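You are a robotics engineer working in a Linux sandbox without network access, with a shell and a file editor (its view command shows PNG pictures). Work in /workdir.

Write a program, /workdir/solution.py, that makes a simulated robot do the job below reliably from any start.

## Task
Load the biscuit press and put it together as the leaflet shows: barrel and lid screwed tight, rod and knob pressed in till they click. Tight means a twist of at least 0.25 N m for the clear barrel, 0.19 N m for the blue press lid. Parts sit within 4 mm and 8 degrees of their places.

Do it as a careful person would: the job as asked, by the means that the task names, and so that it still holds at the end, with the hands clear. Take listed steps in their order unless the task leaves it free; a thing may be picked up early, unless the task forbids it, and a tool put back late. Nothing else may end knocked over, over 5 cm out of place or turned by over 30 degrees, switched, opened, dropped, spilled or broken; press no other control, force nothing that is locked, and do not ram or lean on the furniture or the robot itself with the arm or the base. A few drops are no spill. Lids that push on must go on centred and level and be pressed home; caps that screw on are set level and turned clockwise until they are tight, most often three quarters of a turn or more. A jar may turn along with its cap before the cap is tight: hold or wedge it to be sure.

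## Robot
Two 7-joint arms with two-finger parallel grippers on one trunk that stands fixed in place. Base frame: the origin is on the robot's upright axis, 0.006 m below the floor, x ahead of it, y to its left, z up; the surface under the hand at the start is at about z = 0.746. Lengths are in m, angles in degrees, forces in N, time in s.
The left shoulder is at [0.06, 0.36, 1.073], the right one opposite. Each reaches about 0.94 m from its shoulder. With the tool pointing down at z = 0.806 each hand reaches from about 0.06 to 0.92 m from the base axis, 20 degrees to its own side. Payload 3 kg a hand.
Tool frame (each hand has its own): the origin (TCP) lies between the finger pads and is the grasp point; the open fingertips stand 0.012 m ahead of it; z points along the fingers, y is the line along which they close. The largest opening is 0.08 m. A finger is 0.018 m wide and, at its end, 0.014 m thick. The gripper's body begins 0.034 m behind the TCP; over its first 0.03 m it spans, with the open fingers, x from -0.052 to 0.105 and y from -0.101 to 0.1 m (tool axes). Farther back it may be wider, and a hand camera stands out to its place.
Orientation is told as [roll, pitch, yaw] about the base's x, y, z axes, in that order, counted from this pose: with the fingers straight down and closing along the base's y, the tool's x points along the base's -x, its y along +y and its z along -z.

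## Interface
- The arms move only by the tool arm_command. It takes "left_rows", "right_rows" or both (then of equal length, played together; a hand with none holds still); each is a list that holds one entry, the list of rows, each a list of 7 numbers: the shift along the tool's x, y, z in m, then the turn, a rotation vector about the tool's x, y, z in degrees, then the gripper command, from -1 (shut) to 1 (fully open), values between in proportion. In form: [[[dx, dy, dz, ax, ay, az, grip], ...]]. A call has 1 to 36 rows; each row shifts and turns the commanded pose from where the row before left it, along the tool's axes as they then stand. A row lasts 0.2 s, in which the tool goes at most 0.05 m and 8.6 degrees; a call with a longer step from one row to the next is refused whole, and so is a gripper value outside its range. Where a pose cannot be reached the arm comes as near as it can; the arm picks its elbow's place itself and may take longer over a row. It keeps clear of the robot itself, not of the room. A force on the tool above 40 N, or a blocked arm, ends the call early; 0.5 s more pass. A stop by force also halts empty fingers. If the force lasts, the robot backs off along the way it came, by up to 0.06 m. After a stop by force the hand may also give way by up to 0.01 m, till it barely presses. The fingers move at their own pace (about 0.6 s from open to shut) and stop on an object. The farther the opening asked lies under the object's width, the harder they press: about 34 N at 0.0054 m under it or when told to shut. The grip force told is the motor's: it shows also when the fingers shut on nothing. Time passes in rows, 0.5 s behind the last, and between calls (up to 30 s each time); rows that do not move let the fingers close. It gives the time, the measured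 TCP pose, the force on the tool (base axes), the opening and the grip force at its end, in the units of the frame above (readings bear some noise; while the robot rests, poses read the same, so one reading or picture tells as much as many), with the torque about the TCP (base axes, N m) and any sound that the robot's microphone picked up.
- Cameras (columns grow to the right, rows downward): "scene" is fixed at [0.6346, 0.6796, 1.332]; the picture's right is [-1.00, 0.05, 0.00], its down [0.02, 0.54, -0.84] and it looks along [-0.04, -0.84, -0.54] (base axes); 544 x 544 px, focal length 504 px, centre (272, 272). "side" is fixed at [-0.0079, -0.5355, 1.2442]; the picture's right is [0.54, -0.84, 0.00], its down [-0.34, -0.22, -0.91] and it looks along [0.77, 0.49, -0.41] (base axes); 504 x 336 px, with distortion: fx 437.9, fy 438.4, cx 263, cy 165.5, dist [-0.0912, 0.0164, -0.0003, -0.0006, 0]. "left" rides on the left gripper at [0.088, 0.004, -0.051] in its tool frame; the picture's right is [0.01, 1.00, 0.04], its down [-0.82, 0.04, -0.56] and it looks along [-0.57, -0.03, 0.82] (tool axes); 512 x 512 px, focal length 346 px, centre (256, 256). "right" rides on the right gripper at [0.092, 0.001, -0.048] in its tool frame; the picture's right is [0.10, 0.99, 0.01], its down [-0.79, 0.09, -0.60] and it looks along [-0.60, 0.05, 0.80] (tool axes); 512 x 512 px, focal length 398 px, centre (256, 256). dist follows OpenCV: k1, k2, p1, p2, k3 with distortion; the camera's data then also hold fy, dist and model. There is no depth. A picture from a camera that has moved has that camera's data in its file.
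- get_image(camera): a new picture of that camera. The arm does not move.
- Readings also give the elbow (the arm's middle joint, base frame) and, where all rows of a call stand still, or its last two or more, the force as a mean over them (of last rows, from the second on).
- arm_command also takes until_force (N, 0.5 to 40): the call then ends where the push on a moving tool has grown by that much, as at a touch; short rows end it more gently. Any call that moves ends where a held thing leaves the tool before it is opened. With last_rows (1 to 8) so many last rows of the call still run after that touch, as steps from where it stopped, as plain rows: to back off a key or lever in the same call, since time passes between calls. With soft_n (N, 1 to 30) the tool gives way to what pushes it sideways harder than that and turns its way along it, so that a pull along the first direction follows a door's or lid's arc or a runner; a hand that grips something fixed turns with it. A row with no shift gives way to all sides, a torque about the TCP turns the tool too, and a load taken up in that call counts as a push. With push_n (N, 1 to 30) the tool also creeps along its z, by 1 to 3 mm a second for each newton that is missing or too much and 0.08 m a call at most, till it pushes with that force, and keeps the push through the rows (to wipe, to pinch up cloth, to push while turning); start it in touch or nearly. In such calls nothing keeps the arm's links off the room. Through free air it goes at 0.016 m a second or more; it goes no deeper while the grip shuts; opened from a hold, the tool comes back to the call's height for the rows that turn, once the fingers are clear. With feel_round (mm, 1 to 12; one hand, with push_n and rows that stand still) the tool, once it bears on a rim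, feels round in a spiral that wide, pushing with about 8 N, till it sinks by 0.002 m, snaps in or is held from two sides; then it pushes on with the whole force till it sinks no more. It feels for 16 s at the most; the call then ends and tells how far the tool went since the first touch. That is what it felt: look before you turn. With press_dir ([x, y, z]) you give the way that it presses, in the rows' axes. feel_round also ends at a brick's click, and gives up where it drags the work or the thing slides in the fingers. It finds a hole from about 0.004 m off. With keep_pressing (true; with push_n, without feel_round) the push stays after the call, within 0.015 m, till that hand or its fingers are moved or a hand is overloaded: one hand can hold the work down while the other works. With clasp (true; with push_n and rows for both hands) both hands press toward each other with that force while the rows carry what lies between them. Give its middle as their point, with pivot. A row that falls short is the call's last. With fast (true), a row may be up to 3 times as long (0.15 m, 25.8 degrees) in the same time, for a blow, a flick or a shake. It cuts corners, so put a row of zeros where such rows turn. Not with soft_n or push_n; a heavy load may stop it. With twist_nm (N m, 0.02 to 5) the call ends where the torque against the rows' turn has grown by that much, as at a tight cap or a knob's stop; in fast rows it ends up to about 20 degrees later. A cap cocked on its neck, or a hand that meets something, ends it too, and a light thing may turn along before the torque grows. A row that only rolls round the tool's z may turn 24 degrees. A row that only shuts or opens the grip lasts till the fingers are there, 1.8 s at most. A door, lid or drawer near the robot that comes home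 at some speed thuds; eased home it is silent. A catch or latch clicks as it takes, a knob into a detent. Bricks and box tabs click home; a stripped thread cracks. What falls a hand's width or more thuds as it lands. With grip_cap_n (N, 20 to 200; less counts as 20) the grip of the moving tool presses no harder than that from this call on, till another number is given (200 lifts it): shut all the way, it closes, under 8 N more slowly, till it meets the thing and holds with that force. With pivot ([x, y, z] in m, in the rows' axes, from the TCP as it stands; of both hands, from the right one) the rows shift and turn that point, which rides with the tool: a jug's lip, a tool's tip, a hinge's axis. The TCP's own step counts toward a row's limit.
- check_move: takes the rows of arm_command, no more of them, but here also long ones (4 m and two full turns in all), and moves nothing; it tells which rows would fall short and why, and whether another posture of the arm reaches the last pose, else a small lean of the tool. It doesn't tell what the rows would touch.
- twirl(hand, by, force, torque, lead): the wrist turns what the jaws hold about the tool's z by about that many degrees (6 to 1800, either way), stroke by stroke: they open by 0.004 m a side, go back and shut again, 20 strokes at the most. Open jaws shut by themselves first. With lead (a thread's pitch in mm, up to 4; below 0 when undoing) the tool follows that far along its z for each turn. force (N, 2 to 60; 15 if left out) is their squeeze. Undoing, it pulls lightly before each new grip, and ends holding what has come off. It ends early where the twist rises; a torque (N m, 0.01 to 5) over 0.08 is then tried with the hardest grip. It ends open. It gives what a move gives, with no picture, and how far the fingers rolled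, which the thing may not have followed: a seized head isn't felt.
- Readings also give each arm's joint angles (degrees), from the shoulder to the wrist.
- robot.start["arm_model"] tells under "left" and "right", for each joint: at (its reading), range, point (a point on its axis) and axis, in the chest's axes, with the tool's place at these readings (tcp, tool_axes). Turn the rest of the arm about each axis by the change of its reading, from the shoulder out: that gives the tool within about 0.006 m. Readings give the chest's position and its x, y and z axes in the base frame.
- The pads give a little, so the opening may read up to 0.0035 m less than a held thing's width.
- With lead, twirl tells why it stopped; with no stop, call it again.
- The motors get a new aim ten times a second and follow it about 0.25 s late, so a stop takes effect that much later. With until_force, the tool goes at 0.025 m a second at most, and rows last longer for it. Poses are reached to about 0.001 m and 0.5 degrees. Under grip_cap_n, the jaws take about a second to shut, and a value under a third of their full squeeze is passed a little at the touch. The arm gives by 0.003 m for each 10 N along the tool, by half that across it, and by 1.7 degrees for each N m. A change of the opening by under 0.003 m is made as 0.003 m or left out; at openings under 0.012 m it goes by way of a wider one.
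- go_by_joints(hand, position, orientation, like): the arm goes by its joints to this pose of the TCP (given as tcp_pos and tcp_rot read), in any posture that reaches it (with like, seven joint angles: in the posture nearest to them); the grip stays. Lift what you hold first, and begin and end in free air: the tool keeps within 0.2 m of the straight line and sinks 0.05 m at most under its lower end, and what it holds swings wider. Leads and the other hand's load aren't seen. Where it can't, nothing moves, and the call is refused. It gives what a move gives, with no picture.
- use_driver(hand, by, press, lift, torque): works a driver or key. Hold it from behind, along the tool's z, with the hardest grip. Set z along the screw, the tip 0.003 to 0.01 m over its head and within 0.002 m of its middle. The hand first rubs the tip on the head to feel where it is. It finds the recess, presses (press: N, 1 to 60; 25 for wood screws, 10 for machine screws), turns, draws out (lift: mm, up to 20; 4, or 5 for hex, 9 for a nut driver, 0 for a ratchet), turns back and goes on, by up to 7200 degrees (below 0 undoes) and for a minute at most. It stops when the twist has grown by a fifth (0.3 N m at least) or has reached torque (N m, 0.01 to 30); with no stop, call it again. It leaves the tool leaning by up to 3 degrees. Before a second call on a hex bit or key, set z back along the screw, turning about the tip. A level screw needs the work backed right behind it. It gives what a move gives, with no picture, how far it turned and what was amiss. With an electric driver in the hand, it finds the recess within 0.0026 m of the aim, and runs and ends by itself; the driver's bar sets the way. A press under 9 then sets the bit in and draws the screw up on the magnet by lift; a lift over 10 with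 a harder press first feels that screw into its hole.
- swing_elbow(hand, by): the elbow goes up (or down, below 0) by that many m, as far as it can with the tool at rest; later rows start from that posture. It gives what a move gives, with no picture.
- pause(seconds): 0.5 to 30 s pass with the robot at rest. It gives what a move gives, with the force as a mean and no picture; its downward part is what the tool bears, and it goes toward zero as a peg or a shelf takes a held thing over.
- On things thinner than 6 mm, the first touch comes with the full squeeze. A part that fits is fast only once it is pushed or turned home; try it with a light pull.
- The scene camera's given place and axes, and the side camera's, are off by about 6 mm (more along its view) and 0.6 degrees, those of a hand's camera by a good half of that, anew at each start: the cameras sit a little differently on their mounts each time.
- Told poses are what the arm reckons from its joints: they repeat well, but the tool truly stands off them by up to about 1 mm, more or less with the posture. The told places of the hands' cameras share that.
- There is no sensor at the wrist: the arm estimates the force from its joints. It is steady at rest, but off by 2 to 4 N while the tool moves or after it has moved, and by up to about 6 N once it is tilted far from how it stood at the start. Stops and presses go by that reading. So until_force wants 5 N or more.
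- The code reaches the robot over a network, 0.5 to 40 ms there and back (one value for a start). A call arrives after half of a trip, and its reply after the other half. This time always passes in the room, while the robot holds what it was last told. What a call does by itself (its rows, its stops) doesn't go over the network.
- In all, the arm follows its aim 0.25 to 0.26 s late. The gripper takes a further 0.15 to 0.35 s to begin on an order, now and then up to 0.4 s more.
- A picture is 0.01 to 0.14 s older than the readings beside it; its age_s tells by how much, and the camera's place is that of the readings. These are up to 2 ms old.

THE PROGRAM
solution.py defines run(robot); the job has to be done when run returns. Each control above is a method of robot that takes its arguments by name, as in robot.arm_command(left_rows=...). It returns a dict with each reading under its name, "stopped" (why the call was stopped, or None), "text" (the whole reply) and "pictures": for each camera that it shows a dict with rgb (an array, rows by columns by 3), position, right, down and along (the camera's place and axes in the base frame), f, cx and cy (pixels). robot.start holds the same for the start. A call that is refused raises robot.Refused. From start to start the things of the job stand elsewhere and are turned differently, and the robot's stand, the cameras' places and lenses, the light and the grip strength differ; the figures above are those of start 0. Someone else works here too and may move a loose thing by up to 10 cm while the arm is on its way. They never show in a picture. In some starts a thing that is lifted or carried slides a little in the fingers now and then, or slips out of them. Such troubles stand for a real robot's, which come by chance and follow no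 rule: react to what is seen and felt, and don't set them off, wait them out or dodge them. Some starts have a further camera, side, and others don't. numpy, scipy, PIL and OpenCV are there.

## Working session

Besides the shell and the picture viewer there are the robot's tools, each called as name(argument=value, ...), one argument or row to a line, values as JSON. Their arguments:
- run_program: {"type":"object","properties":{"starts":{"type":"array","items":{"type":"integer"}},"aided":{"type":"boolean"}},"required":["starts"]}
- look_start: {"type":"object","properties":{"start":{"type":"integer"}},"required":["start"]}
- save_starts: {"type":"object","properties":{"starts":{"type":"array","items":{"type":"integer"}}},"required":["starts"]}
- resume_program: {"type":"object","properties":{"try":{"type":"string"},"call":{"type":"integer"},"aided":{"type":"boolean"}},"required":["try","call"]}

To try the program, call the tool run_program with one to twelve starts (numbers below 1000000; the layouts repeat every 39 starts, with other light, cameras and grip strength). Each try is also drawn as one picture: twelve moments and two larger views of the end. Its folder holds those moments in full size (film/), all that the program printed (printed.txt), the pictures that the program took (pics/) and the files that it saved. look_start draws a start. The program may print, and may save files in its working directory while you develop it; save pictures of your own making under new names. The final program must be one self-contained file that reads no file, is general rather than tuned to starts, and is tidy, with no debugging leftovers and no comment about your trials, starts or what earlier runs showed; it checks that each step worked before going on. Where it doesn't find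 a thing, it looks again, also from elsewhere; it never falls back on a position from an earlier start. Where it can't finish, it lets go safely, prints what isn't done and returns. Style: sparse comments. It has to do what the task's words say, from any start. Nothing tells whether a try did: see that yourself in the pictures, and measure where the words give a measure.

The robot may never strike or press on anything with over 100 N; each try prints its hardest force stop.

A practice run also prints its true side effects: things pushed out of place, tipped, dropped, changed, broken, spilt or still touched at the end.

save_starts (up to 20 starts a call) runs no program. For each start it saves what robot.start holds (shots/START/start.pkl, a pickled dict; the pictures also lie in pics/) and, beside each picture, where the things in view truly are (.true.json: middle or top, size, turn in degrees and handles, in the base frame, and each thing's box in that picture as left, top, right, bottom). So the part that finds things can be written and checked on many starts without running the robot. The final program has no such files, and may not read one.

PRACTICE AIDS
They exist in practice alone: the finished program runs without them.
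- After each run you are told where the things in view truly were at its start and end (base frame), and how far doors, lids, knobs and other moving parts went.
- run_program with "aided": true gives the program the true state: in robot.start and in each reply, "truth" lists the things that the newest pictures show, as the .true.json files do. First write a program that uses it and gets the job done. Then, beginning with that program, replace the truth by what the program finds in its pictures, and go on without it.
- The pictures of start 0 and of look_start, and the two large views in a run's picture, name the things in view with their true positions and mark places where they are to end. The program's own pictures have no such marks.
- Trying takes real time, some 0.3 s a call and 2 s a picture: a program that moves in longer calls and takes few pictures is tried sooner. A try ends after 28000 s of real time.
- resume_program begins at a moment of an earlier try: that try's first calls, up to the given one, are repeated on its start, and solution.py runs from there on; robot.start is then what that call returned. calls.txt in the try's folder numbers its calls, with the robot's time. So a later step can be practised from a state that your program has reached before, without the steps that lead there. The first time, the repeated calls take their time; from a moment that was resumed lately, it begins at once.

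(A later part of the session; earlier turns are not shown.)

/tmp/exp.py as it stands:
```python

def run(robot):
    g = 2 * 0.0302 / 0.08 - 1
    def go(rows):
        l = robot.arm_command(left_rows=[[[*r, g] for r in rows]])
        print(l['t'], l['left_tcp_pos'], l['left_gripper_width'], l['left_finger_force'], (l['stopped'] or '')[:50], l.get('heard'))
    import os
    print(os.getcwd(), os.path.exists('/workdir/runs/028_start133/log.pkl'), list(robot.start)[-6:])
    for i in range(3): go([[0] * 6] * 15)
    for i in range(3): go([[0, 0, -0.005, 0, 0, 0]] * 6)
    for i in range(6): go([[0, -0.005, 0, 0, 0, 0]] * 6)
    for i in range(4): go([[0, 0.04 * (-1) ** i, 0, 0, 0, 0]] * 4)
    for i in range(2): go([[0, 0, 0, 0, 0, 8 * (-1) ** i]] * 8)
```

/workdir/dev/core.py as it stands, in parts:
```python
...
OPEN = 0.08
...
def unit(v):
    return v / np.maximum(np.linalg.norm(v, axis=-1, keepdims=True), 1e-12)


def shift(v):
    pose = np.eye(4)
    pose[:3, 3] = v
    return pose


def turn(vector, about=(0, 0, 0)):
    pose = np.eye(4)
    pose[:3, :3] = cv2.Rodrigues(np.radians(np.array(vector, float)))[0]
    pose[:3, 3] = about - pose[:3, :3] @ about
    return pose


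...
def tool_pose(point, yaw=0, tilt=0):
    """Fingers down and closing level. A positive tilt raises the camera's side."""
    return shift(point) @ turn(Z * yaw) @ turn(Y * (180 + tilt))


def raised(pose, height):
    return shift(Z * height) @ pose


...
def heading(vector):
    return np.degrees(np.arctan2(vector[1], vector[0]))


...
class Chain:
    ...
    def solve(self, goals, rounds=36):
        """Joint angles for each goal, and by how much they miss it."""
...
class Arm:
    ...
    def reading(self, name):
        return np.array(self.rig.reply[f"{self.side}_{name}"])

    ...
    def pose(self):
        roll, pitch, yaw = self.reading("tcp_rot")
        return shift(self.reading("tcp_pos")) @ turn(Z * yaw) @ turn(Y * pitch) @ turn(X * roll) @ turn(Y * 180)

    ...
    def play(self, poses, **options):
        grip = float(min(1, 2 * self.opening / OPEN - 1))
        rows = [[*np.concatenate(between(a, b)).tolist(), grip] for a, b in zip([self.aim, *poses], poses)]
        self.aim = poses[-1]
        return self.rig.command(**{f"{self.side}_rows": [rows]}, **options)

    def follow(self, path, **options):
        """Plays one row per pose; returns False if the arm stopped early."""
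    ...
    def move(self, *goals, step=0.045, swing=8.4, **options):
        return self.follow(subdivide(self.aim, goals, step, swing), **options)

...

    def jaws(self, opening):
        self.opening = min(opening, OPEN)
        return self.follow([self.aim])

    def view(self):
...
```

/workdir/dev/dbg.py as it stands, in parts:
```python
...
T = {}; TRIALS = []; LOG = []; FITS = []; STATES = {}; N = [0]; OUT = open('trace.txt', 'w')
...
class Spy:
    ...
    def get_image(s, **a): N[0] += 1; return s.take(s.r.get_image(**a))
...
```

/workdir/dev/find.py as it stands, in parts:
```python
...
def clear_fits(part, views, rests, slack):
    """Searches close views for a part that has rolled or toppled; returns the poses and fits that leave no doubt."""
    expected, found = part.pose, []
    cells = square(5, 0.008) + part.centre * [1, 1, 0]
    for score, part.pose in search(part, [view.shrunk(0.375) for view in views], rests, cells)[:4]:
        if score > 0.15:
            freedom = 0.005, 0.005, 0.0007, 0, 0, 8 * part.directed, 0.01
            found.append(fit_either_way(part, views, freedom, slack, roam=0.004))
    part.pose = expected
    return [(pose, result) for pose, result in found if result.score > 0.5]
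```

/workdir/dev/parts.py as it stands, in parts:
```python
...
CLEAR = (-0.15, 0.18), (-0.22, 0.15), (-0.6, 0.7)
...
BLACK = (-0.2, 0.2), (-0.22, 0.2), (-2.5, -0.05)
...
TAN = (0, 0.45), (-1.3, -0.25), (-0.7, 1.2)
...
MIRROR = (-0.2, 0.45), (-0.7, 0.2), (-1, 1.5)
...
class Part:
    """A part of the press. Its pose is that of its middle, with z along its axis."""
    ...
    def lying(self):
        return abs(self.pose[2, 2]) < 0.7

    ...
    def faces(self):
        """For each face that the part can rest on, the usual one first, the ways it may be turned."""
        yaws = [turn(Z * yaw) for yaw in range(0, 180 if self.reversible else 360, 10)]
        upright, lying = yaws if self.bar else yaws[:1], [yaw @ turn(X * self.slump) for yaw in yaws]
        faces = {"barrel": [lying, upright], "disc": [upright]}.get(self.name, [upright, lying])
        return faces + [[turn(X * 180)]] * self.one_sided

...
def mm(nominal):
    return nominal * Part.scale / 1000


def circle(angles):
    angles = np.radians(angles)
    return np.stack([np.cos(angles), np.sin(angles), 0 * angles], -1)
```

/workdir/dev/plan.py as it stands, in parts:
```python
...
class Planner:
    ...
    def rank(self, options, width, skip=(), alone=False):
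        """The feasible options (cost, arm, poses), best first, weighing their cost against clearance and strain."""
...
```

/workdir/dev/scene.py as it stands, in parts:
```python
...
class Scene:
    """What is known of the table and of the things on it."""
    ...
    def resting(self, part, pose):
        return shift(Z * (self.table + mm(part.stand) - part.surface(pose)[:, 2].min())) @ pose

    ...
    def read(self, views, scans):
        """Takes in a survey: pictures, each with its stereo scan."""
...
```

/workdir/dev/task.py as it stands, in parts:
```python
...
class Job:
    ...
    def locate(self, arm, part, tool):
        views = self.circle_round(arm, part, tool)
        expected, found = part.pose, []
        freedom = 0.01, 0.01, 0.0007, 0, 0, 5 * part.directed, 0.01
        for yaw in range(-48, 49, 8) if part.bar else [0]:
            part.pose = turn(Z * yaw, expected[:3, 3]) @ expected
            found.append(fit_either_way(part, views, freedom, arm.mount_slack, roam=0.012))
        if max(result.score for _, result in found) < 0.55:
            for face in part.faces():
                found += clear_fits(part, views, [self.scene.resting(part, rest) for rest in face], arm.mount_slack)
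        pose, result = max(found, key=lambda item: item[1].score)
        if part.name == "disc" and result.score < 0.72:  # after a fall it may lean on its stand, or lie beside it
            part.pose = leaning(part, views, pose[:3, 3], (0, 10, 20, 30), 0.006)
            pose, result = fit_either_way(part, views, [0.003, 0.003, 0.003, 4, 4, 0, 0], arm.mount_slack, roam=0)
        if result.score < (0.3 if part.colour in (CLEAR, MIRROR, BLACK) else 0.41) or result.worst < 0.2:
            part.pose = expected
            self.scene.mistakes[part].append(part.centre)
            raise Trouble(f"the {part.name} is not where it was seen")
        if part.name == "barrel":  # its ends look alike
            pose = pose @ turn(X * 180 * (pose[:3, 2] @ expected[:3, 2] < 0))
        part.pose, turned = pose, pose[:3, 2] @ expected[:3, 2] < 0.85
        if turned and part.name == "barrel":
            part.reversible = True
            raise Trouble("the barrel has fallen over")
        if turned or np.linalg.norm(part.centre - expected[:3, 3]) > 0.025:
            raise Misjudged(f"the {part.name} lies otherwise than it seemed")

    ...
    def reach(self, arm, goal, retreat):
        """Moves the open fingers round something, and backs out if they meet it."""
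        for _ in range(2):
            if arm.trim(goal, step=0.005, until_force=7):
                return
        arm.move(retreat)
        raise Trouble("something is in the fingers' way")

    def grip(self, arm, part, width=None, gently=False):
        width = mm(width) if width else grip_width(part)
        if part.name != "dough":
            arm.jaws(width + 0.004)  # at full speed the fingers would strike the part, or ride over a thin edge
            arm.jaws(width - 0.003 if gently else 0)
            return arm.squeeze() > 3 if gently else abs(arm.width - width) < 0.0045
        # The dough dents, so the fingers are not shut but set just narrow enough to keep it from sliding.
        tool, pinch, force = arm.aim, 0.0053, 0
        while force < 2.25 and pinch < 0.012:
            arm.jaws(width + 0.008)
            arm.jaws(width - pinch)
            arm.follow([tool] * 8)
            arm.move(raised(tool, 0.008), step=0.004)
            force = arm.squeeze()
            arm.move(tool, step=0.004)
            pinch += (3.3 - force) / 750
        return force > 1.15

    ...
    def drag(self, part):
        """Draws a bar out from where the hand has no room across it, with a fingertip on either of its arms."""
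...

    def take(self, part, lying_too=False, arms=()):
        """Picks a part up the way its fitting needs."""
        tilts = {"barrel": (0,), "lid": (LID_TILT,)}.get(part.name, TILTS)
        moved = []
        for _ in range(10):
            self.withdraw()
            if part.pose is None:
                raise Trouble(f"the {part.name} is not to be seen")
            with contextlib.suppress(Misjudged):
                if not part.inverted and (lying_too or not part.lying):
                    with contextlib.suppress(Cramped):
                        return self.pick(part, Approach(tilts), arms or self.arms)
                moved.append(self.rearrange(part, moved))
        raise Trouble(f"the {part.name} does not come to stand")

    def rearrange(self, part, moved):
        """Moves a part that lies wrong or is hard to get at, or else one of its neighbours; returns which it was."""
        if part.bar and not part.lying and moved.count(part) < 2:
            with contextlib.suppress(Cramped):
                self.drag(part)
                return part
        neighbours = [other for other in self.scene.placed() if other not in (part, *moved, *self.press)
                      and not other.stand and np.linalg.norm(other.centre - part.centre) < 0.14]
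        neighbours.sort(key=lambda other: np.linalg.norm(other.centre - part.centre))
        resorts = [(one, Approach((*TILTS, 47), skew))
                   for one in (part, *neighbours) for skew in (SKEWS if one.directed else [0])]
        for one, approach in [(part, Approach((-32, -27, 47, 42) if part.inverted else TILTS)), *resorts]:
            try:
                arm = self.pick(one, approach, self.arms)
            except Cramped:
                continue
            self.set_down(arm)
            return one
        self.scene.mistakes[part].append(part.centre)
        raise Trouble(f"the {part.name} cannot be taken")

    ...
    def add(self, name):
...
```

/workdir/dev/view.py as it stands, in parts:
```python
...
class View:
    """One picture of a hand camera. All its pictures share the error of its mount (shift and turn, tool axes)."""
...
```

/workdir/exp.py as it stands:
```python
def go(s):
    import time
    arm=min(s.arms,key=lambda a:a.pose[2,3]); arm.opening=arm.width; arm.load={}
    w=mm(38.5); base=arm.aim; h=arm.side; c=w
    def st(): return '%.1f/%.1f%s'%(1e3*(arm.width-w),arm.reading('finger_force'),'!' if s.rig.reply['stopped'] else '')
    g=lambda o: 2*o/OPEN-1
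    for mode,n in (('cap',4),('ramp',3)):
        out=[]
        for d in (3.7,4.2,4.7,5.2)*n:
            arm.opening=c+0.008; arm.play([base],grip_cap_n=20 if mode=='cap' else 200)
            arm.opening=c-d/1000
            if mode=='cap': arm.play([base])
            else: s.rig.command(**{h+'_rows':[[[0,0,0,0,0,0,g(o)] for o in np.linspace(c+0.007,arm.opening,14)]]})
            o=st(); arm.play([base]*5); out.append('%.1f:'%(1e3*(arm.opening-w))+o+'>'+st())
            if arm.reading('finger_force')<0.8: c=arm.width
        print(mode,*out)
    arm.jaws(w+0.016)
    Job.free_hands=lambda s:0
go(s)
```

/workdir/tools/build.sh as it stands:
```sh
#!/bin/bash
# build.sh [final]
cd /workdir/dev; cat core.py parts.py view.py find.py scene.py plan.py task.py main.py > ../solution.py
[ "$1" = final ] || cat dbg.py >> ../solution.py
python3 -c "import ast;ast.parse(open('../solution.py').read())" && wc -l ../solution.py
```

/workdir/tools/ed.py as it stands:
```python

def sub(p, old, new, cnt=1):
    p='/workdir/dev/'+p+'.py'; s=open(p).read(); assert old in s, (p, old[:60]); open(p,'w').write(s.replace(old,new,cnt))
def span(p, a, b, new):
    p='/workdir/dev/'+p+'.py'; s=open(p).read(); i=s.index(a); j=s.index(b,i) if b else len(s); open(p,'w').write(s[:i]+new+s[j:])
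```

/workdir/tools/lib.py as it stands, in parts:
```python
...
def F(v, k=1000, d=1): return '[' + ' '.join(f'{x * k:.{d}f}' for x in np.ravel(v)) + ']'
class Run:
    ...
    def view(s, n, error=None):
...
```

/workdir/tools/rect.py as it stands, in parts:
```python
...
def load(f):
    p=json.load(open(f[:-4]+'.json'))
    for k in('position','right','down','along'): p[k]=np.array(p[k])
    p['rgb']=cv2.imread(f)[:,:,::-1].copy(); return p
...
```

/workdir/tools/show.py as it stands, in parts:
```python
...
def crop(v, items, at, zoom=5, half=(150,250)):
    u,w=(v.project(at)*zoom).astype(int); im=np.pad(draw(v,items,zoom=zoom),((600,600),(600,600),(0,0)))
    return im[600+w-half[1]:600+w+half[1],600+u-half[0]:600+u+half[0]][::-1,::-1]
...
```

resume_program(
  try="075_start206",
  call=455,
)

```text
start 206: the program ran to its end; ended at 844 s after 85 calls; force stops 0; side effects: none; picture: runs/087_start206/film.png
truly, at the start (base frame, m): press foot middle [0.562, 0.003, 0.747], turned -67.0 degrees; star disc middle [0.52, 0.354, 0.766], turned 96.0 degrees; chilled dough log middle [0.686, 0.212, 0.774], turned 148.0 degrees; white piston middle [0.694, -0.083, 0.748], turned -31.0 degrees; red dosing collar middle [0.622, 0.065, 0.744], turned 121.0 degrees; black cross handle middle [0.645, 0.298, 0.743], turned -147.0 degrees; clear barrel middle [0.487, 0.143, 0.758], turned -74.0 degrees; piston rod middle [0.529, 0.289, 0.783], turned -114.0 degrees; blue press lid middle [0.815, 0.025, 0.748], turned -60.0 degrees; blue end knob middle [0.618, -0.035, 0.744], turned -56.0 degrees; parts holder middle [0.522, 0.327, 0.75], turned -79.0 degrees; press leaflet middle [0.833, 0.347, 0.865], turned -85.0 degrees; red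 lollipop middle [0.635, 0.548, 0.774], turned -103.0 degrees
truly, at the end (base frame, m): press foot middle [0.463, -0.029, 0.747], turned -130.0 degrees; star disc middle [0.464, -0.03, 0.748], turned -102.0 degrees; chilled dough log middle [0.687, 0.211, 0.774], turned 146.0 degrees; white piston middle [0.694, -0.083, 0.748], turned -31.0 degrees; red dosing collar middle [0.622, 0.065, 0.744], turned 121.0 degrees; black cross handle middle [0.645, 0.298, 0.743], turned -147.0 degrees; clear barrel middle [0.463, -0.029, 0.798], turned -98.0 degrees; piston rod middle [0.529, 0.289, 0.783], turned -114.0 degrees; blue press lid middle [0.816, 0.024, 0.748], turned -60.0 degrees; blue end knob middle [0.618, -0.035, 0.744], turned -56.0 degrees; press leaflet middle [0.833, 0.347, 0.865], turned -85.0 degrees; parts holder middle [0.522, 0.327, 0.75], turned -79.0 degrees; red lollipop middle [0.635, 0.548, 0.774], turned -103.0 degrees; biscuit fence middle [0.582, 0.58, 0.76], turned -103.0 degrees; biscuit tree middle [0.651, 0.617, 0.775], turned -103.0 degrees; biscuit rack middle [0.622, 0.621, 0.744], turned -103.0 degrees
cap -3.7:-4.7/3.5!>-4.7/3.2 -4.2:-4.5/2.4!>-4.5/2.9 -4.7:-4.6/3.2>-4.7/3.2! -5.2:-4.7/3.6>-4.7/3.7 -3.7:-4.7/3.6!>-4.7/3.1 -4.2:-4.7/3.2!>-4.9/2.6 -4.7:-4.9/2.4!>-4.9/3.8 -5.2:-4.7/3.4>-4.9/3.8 -3.7:-4.7/3.8!>-4.9/2.9 -4.2:-4.9/3.1!>-4.9/3.2 -4.7:-4.9/3.6!>-5.1/3.4 -5.2:-4.9/3.2>-4.9/3.3 -3.7:-10.3/12.9!>-4.0/0.6 -8.2:-8.7/3.7!>-8.7/4.3 -8.7:-8.5/3.5>-8.5/3.5! -9.2:-8.7/3.9>-8.7/3.3
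ramp -7.7:-7.9/2.6!>-7.9/2.3 -8.2:-13.8/16.7!>-8.2/0.9 -8.7:-7.2/0.1>-7.2/0.0 -12.4:-12.2/2.2>-12.2/2.0 -10.9:-9.2/0.0>-9.2/0.1 -13.4:-15.5/30.8!>-13.8/0.5 -18.5:-17.9/6.7>-17.9/6.9 -19.0:-18.1/8.0>-18.1/7.8 -17.5:-17.5/5.8!>-17.7/6.0 -18.0:-22.1/24.6!>-17.7/0.8 -18.5:-18.6/1.1!>-18.6/1.0 -19.0:-19.2/1.7!>-19.2/1.4
The press is loaded and put together.
```

```bash
cd /workdir && sed -i "s/for mode,n in (('cap',4),('ramp',3)):/for mode,n in (('cap',11),):/; s/for d in (3.7,4.2,4.7,5.2)\*n:/for d in (5.5,6,6.5,7)*n:/" exp.py
```

```text
(no output)
```

resume_program(
  try="075_start206",
  call=455,
)

```text
start 206: the program ran to its end; ended at 885 s after 133 calls; force stops 0; side effects: none; picture: runs/088_start206/film.png
truly, at the start (base frame, m): press foot middle [0.562, 0.003, 0.747], turned -67.0 degrees; star disc middle [0.52, 0.354, 0.766], turned 96.0 degrees; chilled dough log middle [0.686, 0.212, 0.774], turned 148.0 degrees; white piston middle [0.694, -0.083, 0.748], turned -31.0 degrees; red dosing collar middle [0.622, 0.065, 0.744], turned 121.0 degrees; black cross handle middle [0.645, 0.298, 0.743], turned -147.0 degrees; clear barrel middle [0.487, 0.143, 0.758], turned -74.0 degrees; piston rod middle [0.529, 0.289, 0.783], turned -114.0 degrees; blue press lid middle [0.815, 0.025, 0.748], turned -60.0 degrees; blue end knob middle [0.618, -0.035, 0.744], turned -56.0 degrees; parts holder middle [0.522, 0.327, 0.75], turned -79.0 degrees; press leaflet middle [0.833, 0.347, 0.865], turned -85.0 degrees; red lollipop middle [0.635, 0.548, 0.774], turned -103.0 degrees
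truly, at the end (base frame, m): press foot middle [0.463, -0.029, 0.747], turned -130.0 degrees; star disc middle [0.464, -0.03, 0.748], turned -102.0 degrees; chilled dough log middle [0.687, 0.211, 0.774], turned 146.0 degrees; white piston middle [0.694, -0.083, 0.748], turned -31.0 degrees; red dosing collar middle [0.622, 0.065, 0.744], turned 121.0 degrees; black cross handle middle [0.645, 0.298, 0.743], turned -147.0 degrees; clear barrel middle [0.463, -0.029, 0.798], turned -98.0 degrees; piston rod middle [0.529, 0.289, 0.783], turned -114.0 degrees; blue press lid middle [0.816, 0.024, 0.748], turned -60.0 degrees; blue end knob middle [0.618, -0.035, 0.744], turned -56.0 degrees; press leaflet middle [0.833, 0.347, 0.865], turned -85.0 degrees; parts holder middle [0.522, 0.327, 0.75], turned -79.0 degrees; red lollipop middle [0.635, 0.548, 0.774], turned -103.0 degrees; biscuit fence middle [0.582, 0.58, 0.76], turned -103.0 degrees; biscuit tree middle [0.651, 0.617, 0.775], turned -103.0 degrees; biscuit rack middle [0.622, 0.621, 0.744], turned -103.0 degrees
cap -5.5:-4.7/3.4>-4.7/3.3 -6.0:-6.0/5.8>-6.3/5.4! -6.5:-12.2/15.6!>-6.0/0.1 -13.0:-17.9/19.4!>-13.2/0.3 -18.7:-18.4/0.3!>-18.4/0.0 -24.4:-22.7/12.7>-22.7/12.6 -24.9:-23.1/15.7>-23.1/15.6 -25.4:-22.7/13.7>-23.1/17.1 -23.9:-22.6/11.1>-22.6/10.8 -24.4:-22.7/16.0>-22.7/12.6 -24.9:-22.9/15.7>-23.1/15.3 -25.4:-22.7/15.9>-23.1/15.4 -23.9:-22.5/10.8>-22.5/9.7 -24.4:-22.7/13.1>-22.7/12.7 -24.9:-23.1/15.7>-23.1/15.6 -25.4:-23.1/15.6>-23.1/15.5 -23.9:-22.6/11.2>-22.6/11.1 -24.4:-22.9/13.9>-22.9/13.5 -24.9:-23.1/15.8>-23.1/16.0 -25.4:-22.6/16.2>-22.9/14.9 -23.9:-22.6/11.2>-22.6/11.7 -24.4:-22.7/12.9>-22.7/12.5 -24.9:-23.1/15.9>-23.1/15.9 -25.4:-22.7/18.2>-23.1/17.3 -23.9:-22.5/13.6>-22.5/8.0 -24.4:-22.6/12.4>-22.7/11.7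 -24.9:-23.1/15.7>-23.1/15.9 -25.4:-22.6/16.0>-22.9/14.9 -23.9:-22.5/10.9>-22.5/9.8 -24.4:-22.7/13.0>-22.7/12.9 -24.9:-23.1/15.8>-23.1/15.7 -25.4:-22.9/15.2>-23.1/14.8 -23.9:-22.5/8.8>-22.5/8.4 -24.4:-22.7/12.4>-22.7/12.3 -24.9:-23.1/16.2>-23.1/15.9 -25.4:-22.7/16.0>-23.1/16.0 -23.9:-22.5/10.4>-22.5/10.8 -24.4:-22.7/13.3>-22.7/12.6 -24.9:-22.9/16.6>-23.1/15.9 -25.4:-22.9/15.7>-23.1/15.4 -23.9:-22.6/10.3>-22.6/10.5 -24.4:-22.6/12.6>-22.7/12.2 -24.9:-22.7/15.1>-22.9/14.9 -25.4:-22.9/16.0>-23.1/16.1
The press is loaded and put together.
```

```bash
cd /workdir && cat > exp.py <<'EOF'
def go(s):
    import time
    arm=min(s.arms,key=lambda a:a.pose[2,3]); arm.opening=arm.width; arm.load={}
    w=mm(38.5); base=arm.aim; h=arm.side; c=w
    def st(): return '%.1f/%.0f%s'%(1e3*(arm.width-c),arm.reading('finger_force'),'!' if s.rig.reply['stopped'] else '')
    for a,cap in ((2.5,200),(1.2,200),(2,20)):
        out=[]
        for d in (3.5,4,4.5,5)*4:
            if c<w-0.016: break
            arm.opening=c+a/1000; arm.play([base],grip_cap_n=cap)
            arm.opening=c-d/1000; arm.play([base])
            o=st(); arm.play([base]*5); out.append(o)
            if arm.reading('finger_force')<0.8: c=arm.width-0.0005; out.append('DENT')
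        print(a,cap,*out)
    arm.jaws(w+0.016)
    Job.free_hands=lambda s:0
go(s)
EOF
```

```text
(no output)
```

resume_program(
  try="075_start206",
  call=455,
)

```text
start 206: the program ran to its end; ended at 761 s after 46 calls; force stops 0; side effects: none; picture: runs/089_start206/film.png
truly, at the start (base frame, m): press foot middle [0.562, 0.003, 0.747], turned -67.0 degrees; star disc middle [0.52, 0.354, 0.766], turned 96.0 degrees; chilled dough log middle [0.686, 0.212, 0.774], turned 148.0 degrees; white piston middle [0.694, -0.083, 0.748], turned -31.0 degrees; red dosing collar middle [0.622, 0.065, 0.744], turned 121.0 degrees; black cross handle middle [0.645, 0.298, 0.743], turned -147.0 degrees; clear barrel middle [0.487, 0.143, 0.758], turned -74.0 degrees; piston rod middle [0.529, 0.289, 0.783], turned -114.0 degrees; blue press lid middle [0.815, 0.025, 0.748], turned -60.0 degrees; blue end knob middle [0.618, -0.035, 0.744], turned -56.0 degrees; parts holder middle [0.522, 0.327, 0.75], turned -79.0 degrees; press leaflet middle [0.833, 0.347, 0.865], turned -85.0 degrees; red lollipop middle [0.635, 0.548, 0.774], turned -103.0 degrees
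truly, at the end (base frame, m): press foot middle [0.463, -0.029, 0.747], turned -130.0 degrees; star disc middle [0.464, -0.03, 0.748], turned -102.0 degrees; chilled dough log middle [0.686, 0.211, 0.774], turned 146.0 degrees; white piston middle [0.694, -0.083, 0.748], turned -31.0 degrees; red dosing collar middle [0.622, 0.065, 0.744], turned 121.0 degrees; black cross handle middle [0.645, 0.298, 0.743], turned -147.0 degrees; clear barrel middle [0.463, -0.029, 0.798], turned -98.0 degrees; piston rod middle [0.529, 0.289, 0.783], turned -114.0 degrees; blue press lid middle [0.816, 0.024, 0.748], turned -60.0 degrees; blue end knob middle [0.618, -0.035, 0.744], turned -56.0 degrees; press leaflet middle [0.833, 0.347, 0.865], turned -85.0 degrees; parts holder middle [0.522, 0.327, 0.75], turned -79.0 degrees; red lollipop middle [0.635, 0.548, 0.774], turned -103.0 degrees; biscuit fence middle [0.582, 0.58, 0.76], turned -103.0 degrees; biscuit tree middle [0.651, 0.617, 0.775], turned -103.0 degrees; biscuit rack middle [0.622, 0.621, 0.744], turned -103.0 degrees
2.5 200 -9.9/14! DENT -3.9/3 -4.0/3 -4.3/4 -9.5/15! DENT -5.1/9! -5.1/9! -3.9/5 -3.1/4 -3.2/4 -9.6/20! DENT -4.0/6 -7.9/22! -5.2/4 -4.5/1 DENT
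1.2 200
2 20
The press is loaded and put together.
```

```bash
cd /workdir && cat > exp.py <<'EOF'
def go(s):
    import time
    arm=min(s.arms,key=lambda a:a.pose[2,3]); arm.opening=arm.width; arm.load={}
    w=mm(38.5); base=arm.aim; h=arm.side; c=w
    def st(): return '%.1f/%.0f%s'%(1e3*(arm.width-c),arm.reading('finger_force'),'!' if s.rig.reply['stopped'] else '')
    for a,cap in ((8,20),(14,20),(6,20)):
        out=[]
        for d in (4,4.4,4.8,5.2)*5:
            if c<w-0.016: break
            arm.opening=c+a/1000; arm.play([base],grip_cap_n=cap)
            arm.opening=c-d/1000; arm.play([base])
            o=st(); arm.play([base]*5); out.append(o)
            if arm.reading('finger_force')<0.8: c=arm.width+0.0005; out.append('DENT')
        print(a,cap,*out)
    arm.jaws(c+0.008)
    s.rig.reply=s.rig.robot.r.twirl(hand=h,by=-10,force=3,lead=-1); print(st(),s.rig.reply['stopped'],s.rig.reply['text'][:200])
    arm.aim=arm.pose; arm.jaws(w+0.016)
    Job.free_hands=lambda s:0
go(s)
EOF
cat resume.txt
```

```text
075_start206 455 exec
```

resume_program(
  try="075_start206",
  call=455,
)

```text
start 206: the program ran to its end; ended at 891 s after 135 calls; force stops 0; side effects: none; picture: runs/090_start206/film.png
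truly, at the start (base frame, m): press foot middle [0.562, 0.003, 0.747], turned -67.0 degrees; star disc middle [0.52, 0.354, 0.766], turned 96.0 degrees; chilled dough log middle [0.686, 0.212, 0.774], turned 148.0 degrees; white piston middle [0.694, -0.083, 0.748], turned -31.0 degrees; red dosing collar middle [0.622, 0.065, 0.744], turned 121.0 degrees; black cross handle middle [0.645, 0.298, 0.743], turned -147.0 degrees; clear barrel middle [0.487, 0.143, 0.758], turned -74.0 degrees; piston rod middle [0.529, 0.289, 0.783], turned -114.0 degrees; blue press lid middle [0.815, 0.025, 0.748], turned -60.0 degrees; blue end knob middle [0.618, -0.035, 0.744], turned -56.0 degrees; parts holder middle [0.522, 0.327, 0.75], turned -79.0 degrees; press leaflet middle [0.833, 0.347, 0.865], turned -85.0 degrees; red lollipop middle [0.635, 0.548, 0.774], turned -103.0 degrees
truly, at the end (base frame, m): press foot middle [0.463, -0.029, 0.747], turned -130.0 degrees; star disc middle [0.464, -0.03, 0.748], turned -102.0 degrees; chilled dough log middle [0.684, 0.21, 0.774], turned 157.0 degrees; white piston middle [0.694, -0.083, 0.748], turned -31.0 degrees; red dosing collar middle [0.622, 0.065, 0.744], turned 121.0 degrees; black cross handle middle [0.645, 0.298, 0.743], turned -147.0 degrees; clear barrel middle [0.463, -0.029, 0.798], turned -98.0 degrees; piston rod middle [0.529, 0.289, 0.783], turned -114.0 degrees; blue press lid middle [0.816, 0.024, 0.748], turned -60.0 degrees; blue end knob middle [0.618, -0.035, 0.744], turned -56.0 degrees; press leaflet middle [0.833, 0.347, 0.865], turned -85.0 degrees; parts holder middle [0.522, 0.327, 0.75], turned -79.0 degrees; red lollipop middle [0.635, 0.548, 0.774], turned -103.0 degrees; biscuit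 fence middle [0.582, 0.58, 0.76], turned -103.0 degrees; biscuit tree middle [0.651, 0.617, 0.775], turned -103.0 degrees; biscuit rack middle [0.622, 0.621, 0.744], turned -103.0 degrees
8 20 -4.7/4! -4.5/2! -4.6/3 -4.7/3 -4.7/4! -4.9/3! -4.9/3! -4.7/3 -4.7/4! -4.7/3! -4.9/4! -4.9/3 -4.5/2! -5.1/4! -4.9/3! -4.9/3 -4.5/0! DENT -9.9/18! DENT -5.0/4! -5.0/5
14 20 -3.3/4 -4.1/3 -4.7/0! DENT -4.3/6 -4.3/5! -4.3/5 -4.2/5 -4.3/5 -8.4/21! DENT -3.9/7 -3.9/6 -3.9/6 -3.9/6 -3.9/6 -3.8/6 -3.8/6 -3.2/8 -3.9/6 -3.9/7 -4.3/9
6 20 -3.4/5 -3.8/4! -4.3/8 -4.6/10 DENT
6.6/0 None t: 889.8
left_tcp_pos: [0.6862, 0.2104, 0.7884]
left_tcp_rot: [-0.2, 0.3, 10.2]
left_force: [-3.4, -0.2, -2.6]
left_mean force: [-3.25, 0.06, -2.4]
left_torque: [0.13, -0.39, 0.1]
left_gripper_width: 
The press is loaded and put together.
```

```bash
cd /workdir && cat > /tmp/e.py <<'EOF'
exec(open('/workdir/tools/ed.py').read())
sub('core','''    def jaws(self, opening):
        self.opening = min(opening, OPEN)
        return self.follow([self.aim])
''','''    def jaws(self, opening, slowly=False):
        self.opening = min(opening, OPEN)
        return self.follow([self.aim], grip_cap_n=20 if slowly else 200)
''')
sub('task','''        tool, pinch, force = arm.aim, 0.0053, 0
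        while force < 2.25 and pinch < 0.012:
            arm.jaws(width + 0.008)
            arm.jaws(width - pinch)
''','''        tool, gap, force = arm.aim, width - 0.005, 0
        while force < 2 and gap > width / 2:
            arm.jaws(gap + 0.013)
            arm.jaws(gap, slowly=True)
''')
sub('task','pinch += (3.3 - force) / 750','gap -= (3.3 - force) / 750')
sub('task','part.colour in (CLEAR, MIRROR, BLACK)','part.colour in (CLEAR, MIRROR, BLACK, TAN)')
EOF
python3 /tmp/e.py; cat runs/076_start5016/printed.txt | cut -c1-110; wc -l runs/076_start5016/calls.txt; ls runs/076_start5016/pics | grep png | sort -n | tail -2; ls runs/076_start5016/film
```

```text
Trouble while trying to slip on the handle: the handle slipped out of the fingers
Trouble while trying to slip on the handle: the fingers missed the handle
Trouble while trying to slip on the handle: something is in the fingers' way
Trouble while trying to slip on the handle: something is in the fingers' way
Trouble while trying to slip on the handle: the handle is not where it was seen
Trouble while trying to slip on the handle: something is in the fingers' way
Trouble while trying to slip on the handle: something is in the fingers' way
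Trouble while trying to slip on the handle: the handle is not where it was seen
Not done: slip on the handle, click on the knob
1718 runs/076_start5016/calls.txt
1780_left.png
1783_left.png
00_0s.png
01_47s.png
02_132s.png
03_214s.png
04_334s.png
05_520s.png
06_805s.png
07_994s.png
08_1229s.png
09_1547s.png
10_1917s.png
11_2243s.png
```

```bash
cd /workdir && python3 - <<'EOF'
from PIL import Image, ImageDraw
import glob,os,json,numpy as np
fs=sorted(glob.glob('/workdir/runs/076_start5016/pics/*t.png'),key=lambda f:int(os.path.basename(f).split('_')[0]))
out=[]
for f in fs:
    j=json.load(open(f[:-4]+'.json')); n=int(os.path.basename(f).split('_')[0])
    if n>850 and j['position'][2]<1.0 and j['along'][2]<-0.5: out.append(f); print(n,np.round(j['position'],3),end='; ')
out=out[:12]
im=Image.new('RGB',(340*4,340*3))
for i,f in enumerate(out):
    c=Image.open(f).crop((86,100,426,440)); ImageDraw.Draw(c).text((4,4),os.path.basename(f),fill='red'); im.paste(c,(340*(i%4),340*(i//4)))
im.save('/tmp/d.png'); print(len(fs))
EOF
```

```text
866 [0.458 0.237 0.855]; 869 [0.419 0.121 0.855]; 902 [ 0.662 -0.115  0.988]; 905 [ 0.552 -0.197  0.988]; 908 [ 0.412 -0.195  0.988]; 913 [0.503 0.156 0.858]; 916 [0.566 0.061 0.905]; 1046 [0.477 0.149 0.859]; 1049 [0.551 0.061 0.905]; 1171 [0.629 0.138 0.864]; 1293 [0.644 0.092 0.852]; 1296 [0.568 0.188 0.836]; 1300 [0.652 0.141 0.853]; 1303 [0.583 0.054 0.907]; 1421 [0.648 0.148 0.842]; 1539 [0.628 0.144 0.865]; 1660 [0.632 0.16  0.86 ]; 1663 [0.703 0.072 0.814]; 1780 [0.614 0.151 0.869]; 1783 [0.708 0.078 0.835]; 409
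```

View /tmp/d.png

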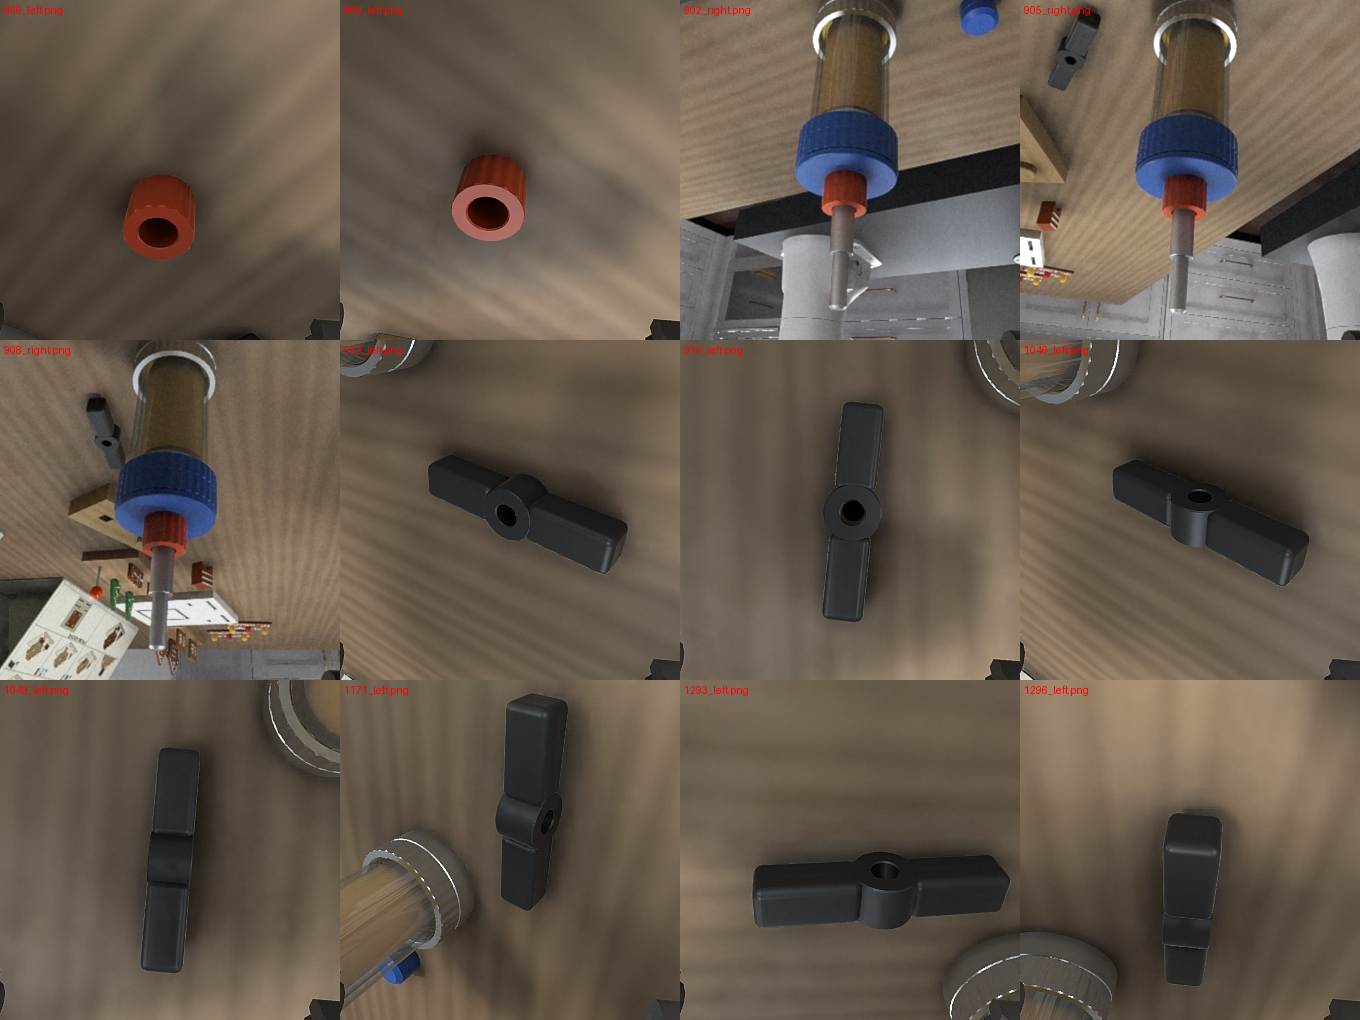

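```bash
cd /workdir && cat > /tmp/e.py <<'EOF'
exec(open('/workdir/tools/ed.py').read())
sub('parts','''        faces = {"barrel": [lying, upright]''','''        if self.bar:  # on its edge it rocks on the hub until an end touches
            lying = [rest @ turn(Z * rock) for rest in lying for rock in (4, -4)]
        faces = {"barrel": [lying, upright]''')
sub('task','''        if max(result.score for _, result in found) < 0.55:
''','''        if max(result.score for _, result in found) < 0.55 or part.bar:
''')
sub('task','''    def take(self, part, lying_too=False, arms=()):''','''    def tip_over(self, part):
        """Rolls a bar that rests on its edge onto its face, with the tip of one open finger."""
        def options(arms):
            for arm, side, half in itertools.product(arms, (1, -1), (90, -90)):
                way = side * part.pose[:3, 2]
                pivot = part.centre + way * part.length / 2 - Z * part.radius
                tips = pivot + mm(23) * circle(np.linspace(-58, 20, 7))[:, :2] @ [Z, way]
                arc = [tool_pose(tip + way * opening / 2 + Z * 0.012, heading(way) + half) for tip in tips]
                yield 0, arm, [raised(arc[0], 0.025), *arc]

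        opening = 0.035
        arm, poses = self.plan.rank([*options(self.arms)], opening, [part])[0]
        self.locate(arm, part, poses[1])
        above, *arc = self.plan.go([*options([arm])], opening, [part])[1]
        self.reach(arm, arc[0], above)
        arm.move(*arc, raised(arc[-1], 0.03), step=0.003)
        way = unit((arc[-1] - arc[0])[:3, 3] * [1, 1, 0])
        part.pose = self.scene.resting(part, shift(part.centre + mm(19) * way) @ turn(Z * (heading(way) + 90)))

    def take(self, part, lying_too=False, arms=()):''')
sub('task','''        if part.bar and not part.lying and moved.count(part) < 2:
            with contextlib.suppress(Cramped):
                self.drag(part)
                return part
''','''        if part.bar:
            for means in [self.tip_over] * part.lying + [self.drag] * (part.lying or moved.count(part) < 2):
                with contextlib.suppress(Cramped):
                    means(part)
                    return part
''')
EOF
python3 /tmp/e.py; cat > /tmp/t.py <<'EOF'
exec(open('/workdir/tools/lib.py').read())
r=Run('077_start5016'); e=[e for e in r.log if e['side']=='left'][-1]; Part.scale=e['k']; mount=np.linalg.solve(e['cam'][0],e['tool']); err=e['error']
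S=Scene(); S.table=e['table']; part=S.parts['handle']
def V(n):
    f=f'/workdir/runs/076_start5016/pics/{n}_left'; p=json.load(open(f+'.json')); p['rgb']=np.array(Image.open(f+'.png').convert('RGB'))
    t=shift(p['position']); t[:3,:3]=np.transpose([p['right'],p['down'],p['along']]); return View(p,t@mount,0.08,err)
for a in (913,1046,1171,1293,1300,1421,1539,1660,1780):
    vs=[V(a),V(a+3)]; t=vs[1].tool; c=t[:3,3]+t[:3,2]*(S.table+0.016-t[2,3])/t[2,2]; part.pose=shift(c); out=[]; t0=time.time()
    for face in part.faces():
        f=clear_fits(part,vs,[S.resting(part,x) for x in face],(0.0005,0.05)); out.append(['%.2f'%x[1].score for x in f])
    print(a,F(c,d=0),out,'%.1fs'%(time.time()-t0))
EOF
python3 -W ignore /tmp/t.py
```

```text
913 [574 70 751] [['0.60', '0.60', '0.52', '0.52'], []] 1.7s
1046 [557 71 751] [[], ['0.52', '0.53']] 1.3s
1171 [553 56 751] [[], ['0.57', '0.57']] 1.8s
1293 [556 86 751] [[], ['0.55']] 1.3s
1300 [548 72 751] [[], ['0.55', '0.54']] 1.4s
1421 [576 73 751] [[], ['0.53', '0.55']] 1.7s
1539 [552 62 751] [[], ['0.55', '0.55']] 1.3s
1660 [579 90 751] [[], ['0.54', '0.56']] 2.1s
1780 [576 53 751] [[], ['0.50']] 2.0s
```

```bash
cd /workdir && cat > /tmp/e.py <<'EOF'
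exec(open('/workdir/tools/ed.py').read())
sub('find','if result.score > 0.5]','if result.score > (0.33 if part.bar else 0.5)]')
EOF
python3 /tmp/e.py; python3 -W ignore /tmp/t.py; cat > /tmp/t2.py <<'EOF'
exec(open('/workdir/tools/lib.py').read())
for d in sorted(glob.glob('/workdir/runs/07[05]_*')+glob.glob('/workdir/runs/06[23]_*')):
    try: r=Run(os.path.basename(d))
    except Exception: continue
    fs=[f for f in r.fits if f['who']=='locate' and 'handle' in f['group']]
    if not fs: continue
    ns=fs[-1]['views']; e=r.byn[ns[0]]; Part.scale=e['k']; S=Scene(); S.table=e['table']; part=S.parts['handle']; part.pose=e['poses']['handle']; vs=[r.view(n) for n in ns]
    out=[max([x[1].score for x in clear_fits(part,vs,[S.resting(part,x) for x in face],(0.0005,0.05))],default=0) for face in part.faces()]
    print(d[-3:],'%.2f'%max(f['result'][3] for f in fs if f['views']==ns),F(out,1,2),end=' | ',flush=True)
EOF
python3 -W ignore /tmp/t2.py
```

```text
913 [574 70 751] [['0.60', '0.60', '0.52', '0.52'], ['0.38', '0.38', '0.35']] 1.6s
1046 [557 71 751] [['0.33', '0.35'], ['0.44', '0.52', '0.53']] 1.2s
1171 [553 56 751] [[], ['0.57', '0.41', '0.57']] 1.7s
1293 [556 86 751] [['0.38'], ['0.55', '0.40', '0.47']] 1.3s
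1300 [548 72 751] [['0.42'], ['0.50', '0.55', '0.33', '0.54']] 1.3s
1421 [576 73 751] [['0.36'], ['0.53', '0.55', '0.41', '0.35']] 1.6s
1539 [552 62 751] [['0.35'], ['0.55', '0.40', '0.55']] 1.3s
1660 [579 90 751] [[], ['0.54', '0.40', '0.56', '0.38']] 2.0s
1780 [576 53 751] [[], ['0.42', '0.36', '0.50']] 2.0s
172 0.73 [0.73 0.46] | 173 0.60 [0.60 0.43] | 174 0.62 [0.61 0.43] | 175 0.67 [0.62 0.42] | 176 0.70 [0.70 0.50] | 178 0.68 [0.67 0.46] | 179 0.64 [0.64 0.46] | 180 0.62 [0.60 0.39] | 181 0.63 [0.63 0.38] | 182 0.62 [0.65 0.53] | 183 0.60 [0.69 0.56] | 185 0.60 [0.60 0.00] | 186 0.31 [0.66 0.42] | 187 0.63 [0.61 0.37] | 189 0.65 [0.63 0.34] | 184 0.61 [0.62 0.41] | 190 0.60 [0.59 0.35] | 191 0.64 [0.64 0.47] | 192 0.61 [0.60 0.46] | 194 0.67 [0.67 0.47] | 196 0.68 [0.68 0.49] | 197 0.42 [0.00 0.48] | 198 0.65 [0.65 0.37] | 199 0.50 [0.50 0.00] | 200 0.63 [0.63 0.44] | 201 0.64 [0.63 0.38] | 202 0.65 [0.63 0.46] | 203 0.64 [0.67 0.46] | 204 0.67 [0.65 0.46] | 205 0.67 [0.67 0.48] | 206 0.63 [0.64 0.41] | 207 0.65 [0.65 0.46] | 208 0.63 [0.63 0.49] | 
```

```bash
cd /workdir && grep "handle" runs/070_start197/trace.txt | cut -c1-150 | tail -12; sed -n '918,1046p' runs/076_start5016/calls.txt | awk '{print $1,$4}' | head -14 | tr '\n' ' '; echo; grep "STEP" runs/077_start5016/trace.txt | tail -3
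cat > exp.py <<'EOF'
def go(s):
    for a in s.arms: a.opening=0.08; a.load={}
    s.rig.robot.get_image(camera='scene')
    d=np.array(T['foot']['centre'])-s.press[0].centre; d[2]=0
    for p in s.press: p.pose=shift(d)@p.pose
    h=s.parts['handle']; t=T['handle']; h.pose=s.scene.resting(h,shift(t['centre'])@turn(Z*t['yaw']))
    s.add('handle')
go(s)
EOF
bash tools/build.sh
```

```text
 < pick 1268 TROUBLE there is no room to take the handle
FAILED 1268 slip on the handle Trouble('the handle cannot be taken') ['add', 'insert', 'take']
   presence foot 0.53/2 handle 0.34/483 knob 0.65/2
   spot handle [878 -608 749] z0.0 0 score 0.34 rival 0.26 err [9 -471 3] tilt 0
STEP 1380 slip on the handle
 > pick 1380 handle  
 < pick 1380 TROUBLE there is no room to take the handle
 > pick 1380 handle  
 < pick 1380 TROUBLE there is no room to take the handle
 > pick 1380 handle  
 < pick 1386 TROUBLE the handle is not where it was seen
FAILED 1386 slip on the handle Trouble('the handle is not where it was seen') ['add', 'insert', 'take', 'pick', 'locate']
918 get_image 919 arm_command 920 arm_command 921 get_image 922 arm_command 923 arm_command 924 get_image 925 arm_command 926 arm_command 927 get_image 928 arm_command 929 arm_command 930 get_image 931 arm_command 
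STEP 2227 slip on the collar
STEP 2273 slip on the handle
STEP 2320 click on the knob
2275 ../solution.py
```

```bash
cd /workdir && echo "077_start5016 2273 exec" > resume.txt
```

```text
(no output)
```

resume_program(
  try="076_start5016",
  call=920,
  aided=true,
)

```text
start 5016: the program ran to its end; ended at 1409 s after 10 calls; force stops 0; side effects: none; picture: runs/091_start5016/film.png
truly, at the start (base frame, m): press foot middle [0.762, -0.024, 0.747], turned 112.0 degrees; star disc middle [0.606, 0.274, 0.769], turned -45.0 degrees; chilled dough log middle [0.66, -0.113, 0.777], turned -125.0 degrees; white piston middle [0.68, -0.243, 0.749], turned -172.0 degrees; red dosing collar middle [0.497, 0.153, 0.744], turned 60.0 degrees; black cross handle middle [0.573, 0.069, 0.743], turned 78.0 degrees; clear barrel middle [0.746, 0.086, 0.76], turned 61.0 degrees; piston rod middle [0.637, 0.2, 0.787], turned -89.0 degrees; blue press lid middle [0.76, 0.19, 0.748], turned 10.0 degrees; blue end knob middle [0.451, -0.076, 0.744], turned 117.0 degrees; parts holder middle [0.62, 0.239, 0.751], turned -67.0 degrees; red lollipop middle [0.731, 0.371, 0.773], turned -92.0 degrees; biscuit fence middle [0.675, 0.392, 0.758], turned -92.0 degrees; biscuit chimney middle [0.572, 0.435, 0.753], turned -67.0 degrees; biscuit tree middle [0.734, 0.44, 0.774], turned -92.0 degrees; biscuit rack middle [0.705, 0.439, 0.743], turned -92.0 degrees
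truly, at the end (base frame, m): press foot middle [0.487, 0.007, 0.747], turned 93.0 degrees; star disc middle [0.486, 0.007, 0.749], turned -109.0 degrees; chilled dough log middle [0.485, 0.008, 0.793], turned -61.0 degrees; white piston middle [0.487, 0.007, 0.85], turned -113.0 degrees; red dosing collar middle [0.486, 0.007, 0.883], turned -45.0 degrees; black cross handle middle [0.557, 0.073, 0.746], turned 86.0 degrees; clear barrel middle [0.487, 0.007, 0.803], turned -122.0 degrees; piston rod middle [0.487, 0.007, 0.897], turned -176.0 degrees; blue press lid middle [0.487, 0.007, 0.86], turned -147.0 degrees; blue end knob middle [0.451, -0.076, 0.744], turned 117.0 degrees; biscuit chimney middle [0.572, 0.435, 0.753], turned -67.0 degrees; biscuit fence middle [0.675, 0.392, 0.758], turned -92.0 degrees; biscuit fence middle [0.678, 0.488, 0.758], turned -92.0 degrees; red lollipop middle [0.731, 0.371, 0.773], turned -92.0 degrees; parts holder middle [0.62, 0.239, 0.751], turned -67.0 degrees; biscuit tree middle [0.734, 0.44, 0.774], turned -92.0 degrees
CRASH
```

```bash
cd /workdir && grep -A30 CRASH runs/091_start5016/trace.txt | tail -12 | cut -c1-170; grep -v "^  \. " runs/091_start5016/trace.txt | head -5 | cut -c1-150
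```

```text
  File "solution.py", line 1697, in insert
    arm = self.take(part, lying_too=part.name == "rod")
  File "solution.py", line 1618, in take
    moved.append(self.rearrange(part, moved))
                 ~~~~~~~~~~~~~~^^^^^^^^^^^^^
  File "solution.py", line 1624, in rearrange
    for means in [self.tip_over] * part.lying + [self.drag] * (part.lying or moved.count(part) < 2):
                 ~~~~~~~~~~~~~~~~^~~~~~~~~~~~
TypeError: can't multiply sequence by non-int of type 'numpy.bool'

END t 1410 k 1.0587 table 0.7350 cpu 3
SEAT foot [0 0 -1] disc [-1 0 -0] barrel [0 0 -1] dough [-2 1 0] piston [0 0 -0] rod [0 0 -0] lid [0 0 0] collar [-1 0 -0]
 > pick 2275 handle  
  fit locate handle [2278, 2281] moved [-0.2 -1.6 1.6] rot -0.3 err [-0.2 -1.6 -1.0] tilt 90 grow -1.9% score 0.39 0.36
  fit clear_fits handle [2278, 2281] moved [-0.0 0.3 0.4] rot -0.2 err [-2.0 -0.2 -2.3] tilt 90 grow -0.6% score 0.35 0.18
  fit clear_fits handle [2278, 2281] moved [3.0 -0.6 1.1] rot 3.7 err [-1.5 -1.1 -1.6] tilt 90 grow -0.1% score 0.28 0.29
  fit clear_fits handle [2278, 2281] moved [2.9 -0.0 1.4] rot -1.1 err [0.9 12.0 -1.2] tilt 90 grow 0.1% score 0.22 0.19
```

```bash
cd /workdir && sed -i 's/return abs(self.pose\[2, 2\]) < 0.7/return bool(abs(self.pose[2, 2]) < 0.7)/' dev/parts.py && bash tools/build.sh
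```

```text
2275 ../solution.py
```

resume_program(
  try="076_start5016",
  call=920,
  aided=true,
)

```text
start 5016: the program ran to its end; ended at 1596 s after 101 calls; force stops 0; side effects: none; picture: runs/092_start5016/film.png
truly, at the start (base frame, m): press foot middle [0.762, -0.024, 0.747], turned 112.0 degrees; star disc middle [0.606, 0.274, 0.769], turned -45.0 degrees; chilled dough log middle [0.66, -0.113, 0.777], turned -125.0 degrees; white piston middle [0.68, -0.243, 0.749], turned -172.0 degrees; red dosing collar middle [0.497, 0.153, 0.744], turned 60.0 degrees; black cross handle middle [0.573, 0.069, 0.743], turned 78.0 degrees; clear barrel middle [0.746, 0.086, 0.76], turned 61.0 degrees; piston rod middle [0.637, 0.2, 0.787], turned -89.0 degrees; blue press lid middle [0.76, 0.19, 0.748], turned 10.0 degrees; blue end knob middle [0.451, -0.076, 0.744], turned 117.0 degrees; parts holder middle [0.62, 0.239, 0.751], turned -67.0 degrees; red lollipop middle [0.731, 0.371, 0.773], turned -92.0 degrees; biscuit fence middle [0.675, 0.392, 0.758], turned -92.0 degrees; biscuit chimney middle [0.572, 0.435, 0.753], turned -67.0 degrees; biscuit tree middle [0.734, 0.44, 0.774], turned -92.0 degrees; biscuit rack middle [0.705, 0.439, 0.743], turned -92.0 degrees
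truly, at the end (base frame, m): press foot middle [0.487, 0.007, 0.747], turned 93.0 degrees; chilled dough log middle [0.485, 0.008, 0.793], turned -61.0 degrees; white piston middle [0.487, 0.007, 0.85], turned -113.0 degrees; red dosing collar middle [0.486, 0.007, 0.883], turned -45.0 degrees; black cross handle middle [0.684, -0.1, 0.746], turned 90.0 degrees; clear barrel middle [0.487, 0.007, 0.803], turned -122.0 degrees; piston rod middle [0.487, 0.007, 0.897], turned -176.0 degrees; blue press lid middle [0.487, 0.007, 0.86], turned -147.0 degrees; blue end knob middle [0.451, -0.076, 0.744], turned 117.0 degrees; press leaflet middle [0.927, 0.029, 0.87], turned -91.0 degrees; parts holder middle [0.62, 0.239, 0.751], turned -67.0 degrees; biscuit chimney middle [0.572, 0.435, 0.753], turned -67.0 degrees; biscuit fence middle [0.675, 0.392, 0.758], turned -92.0 degrees; biscuit fence middle [0.678, 0.488, 0.758], turned -92.0 degrees; biscuit tree middle [0.734, 0.44, 0.774], turned -92.0 degrees; biscuit rack middle [0.705, 0.439, 0.743], turned -92.0 degrees
CRASH
```

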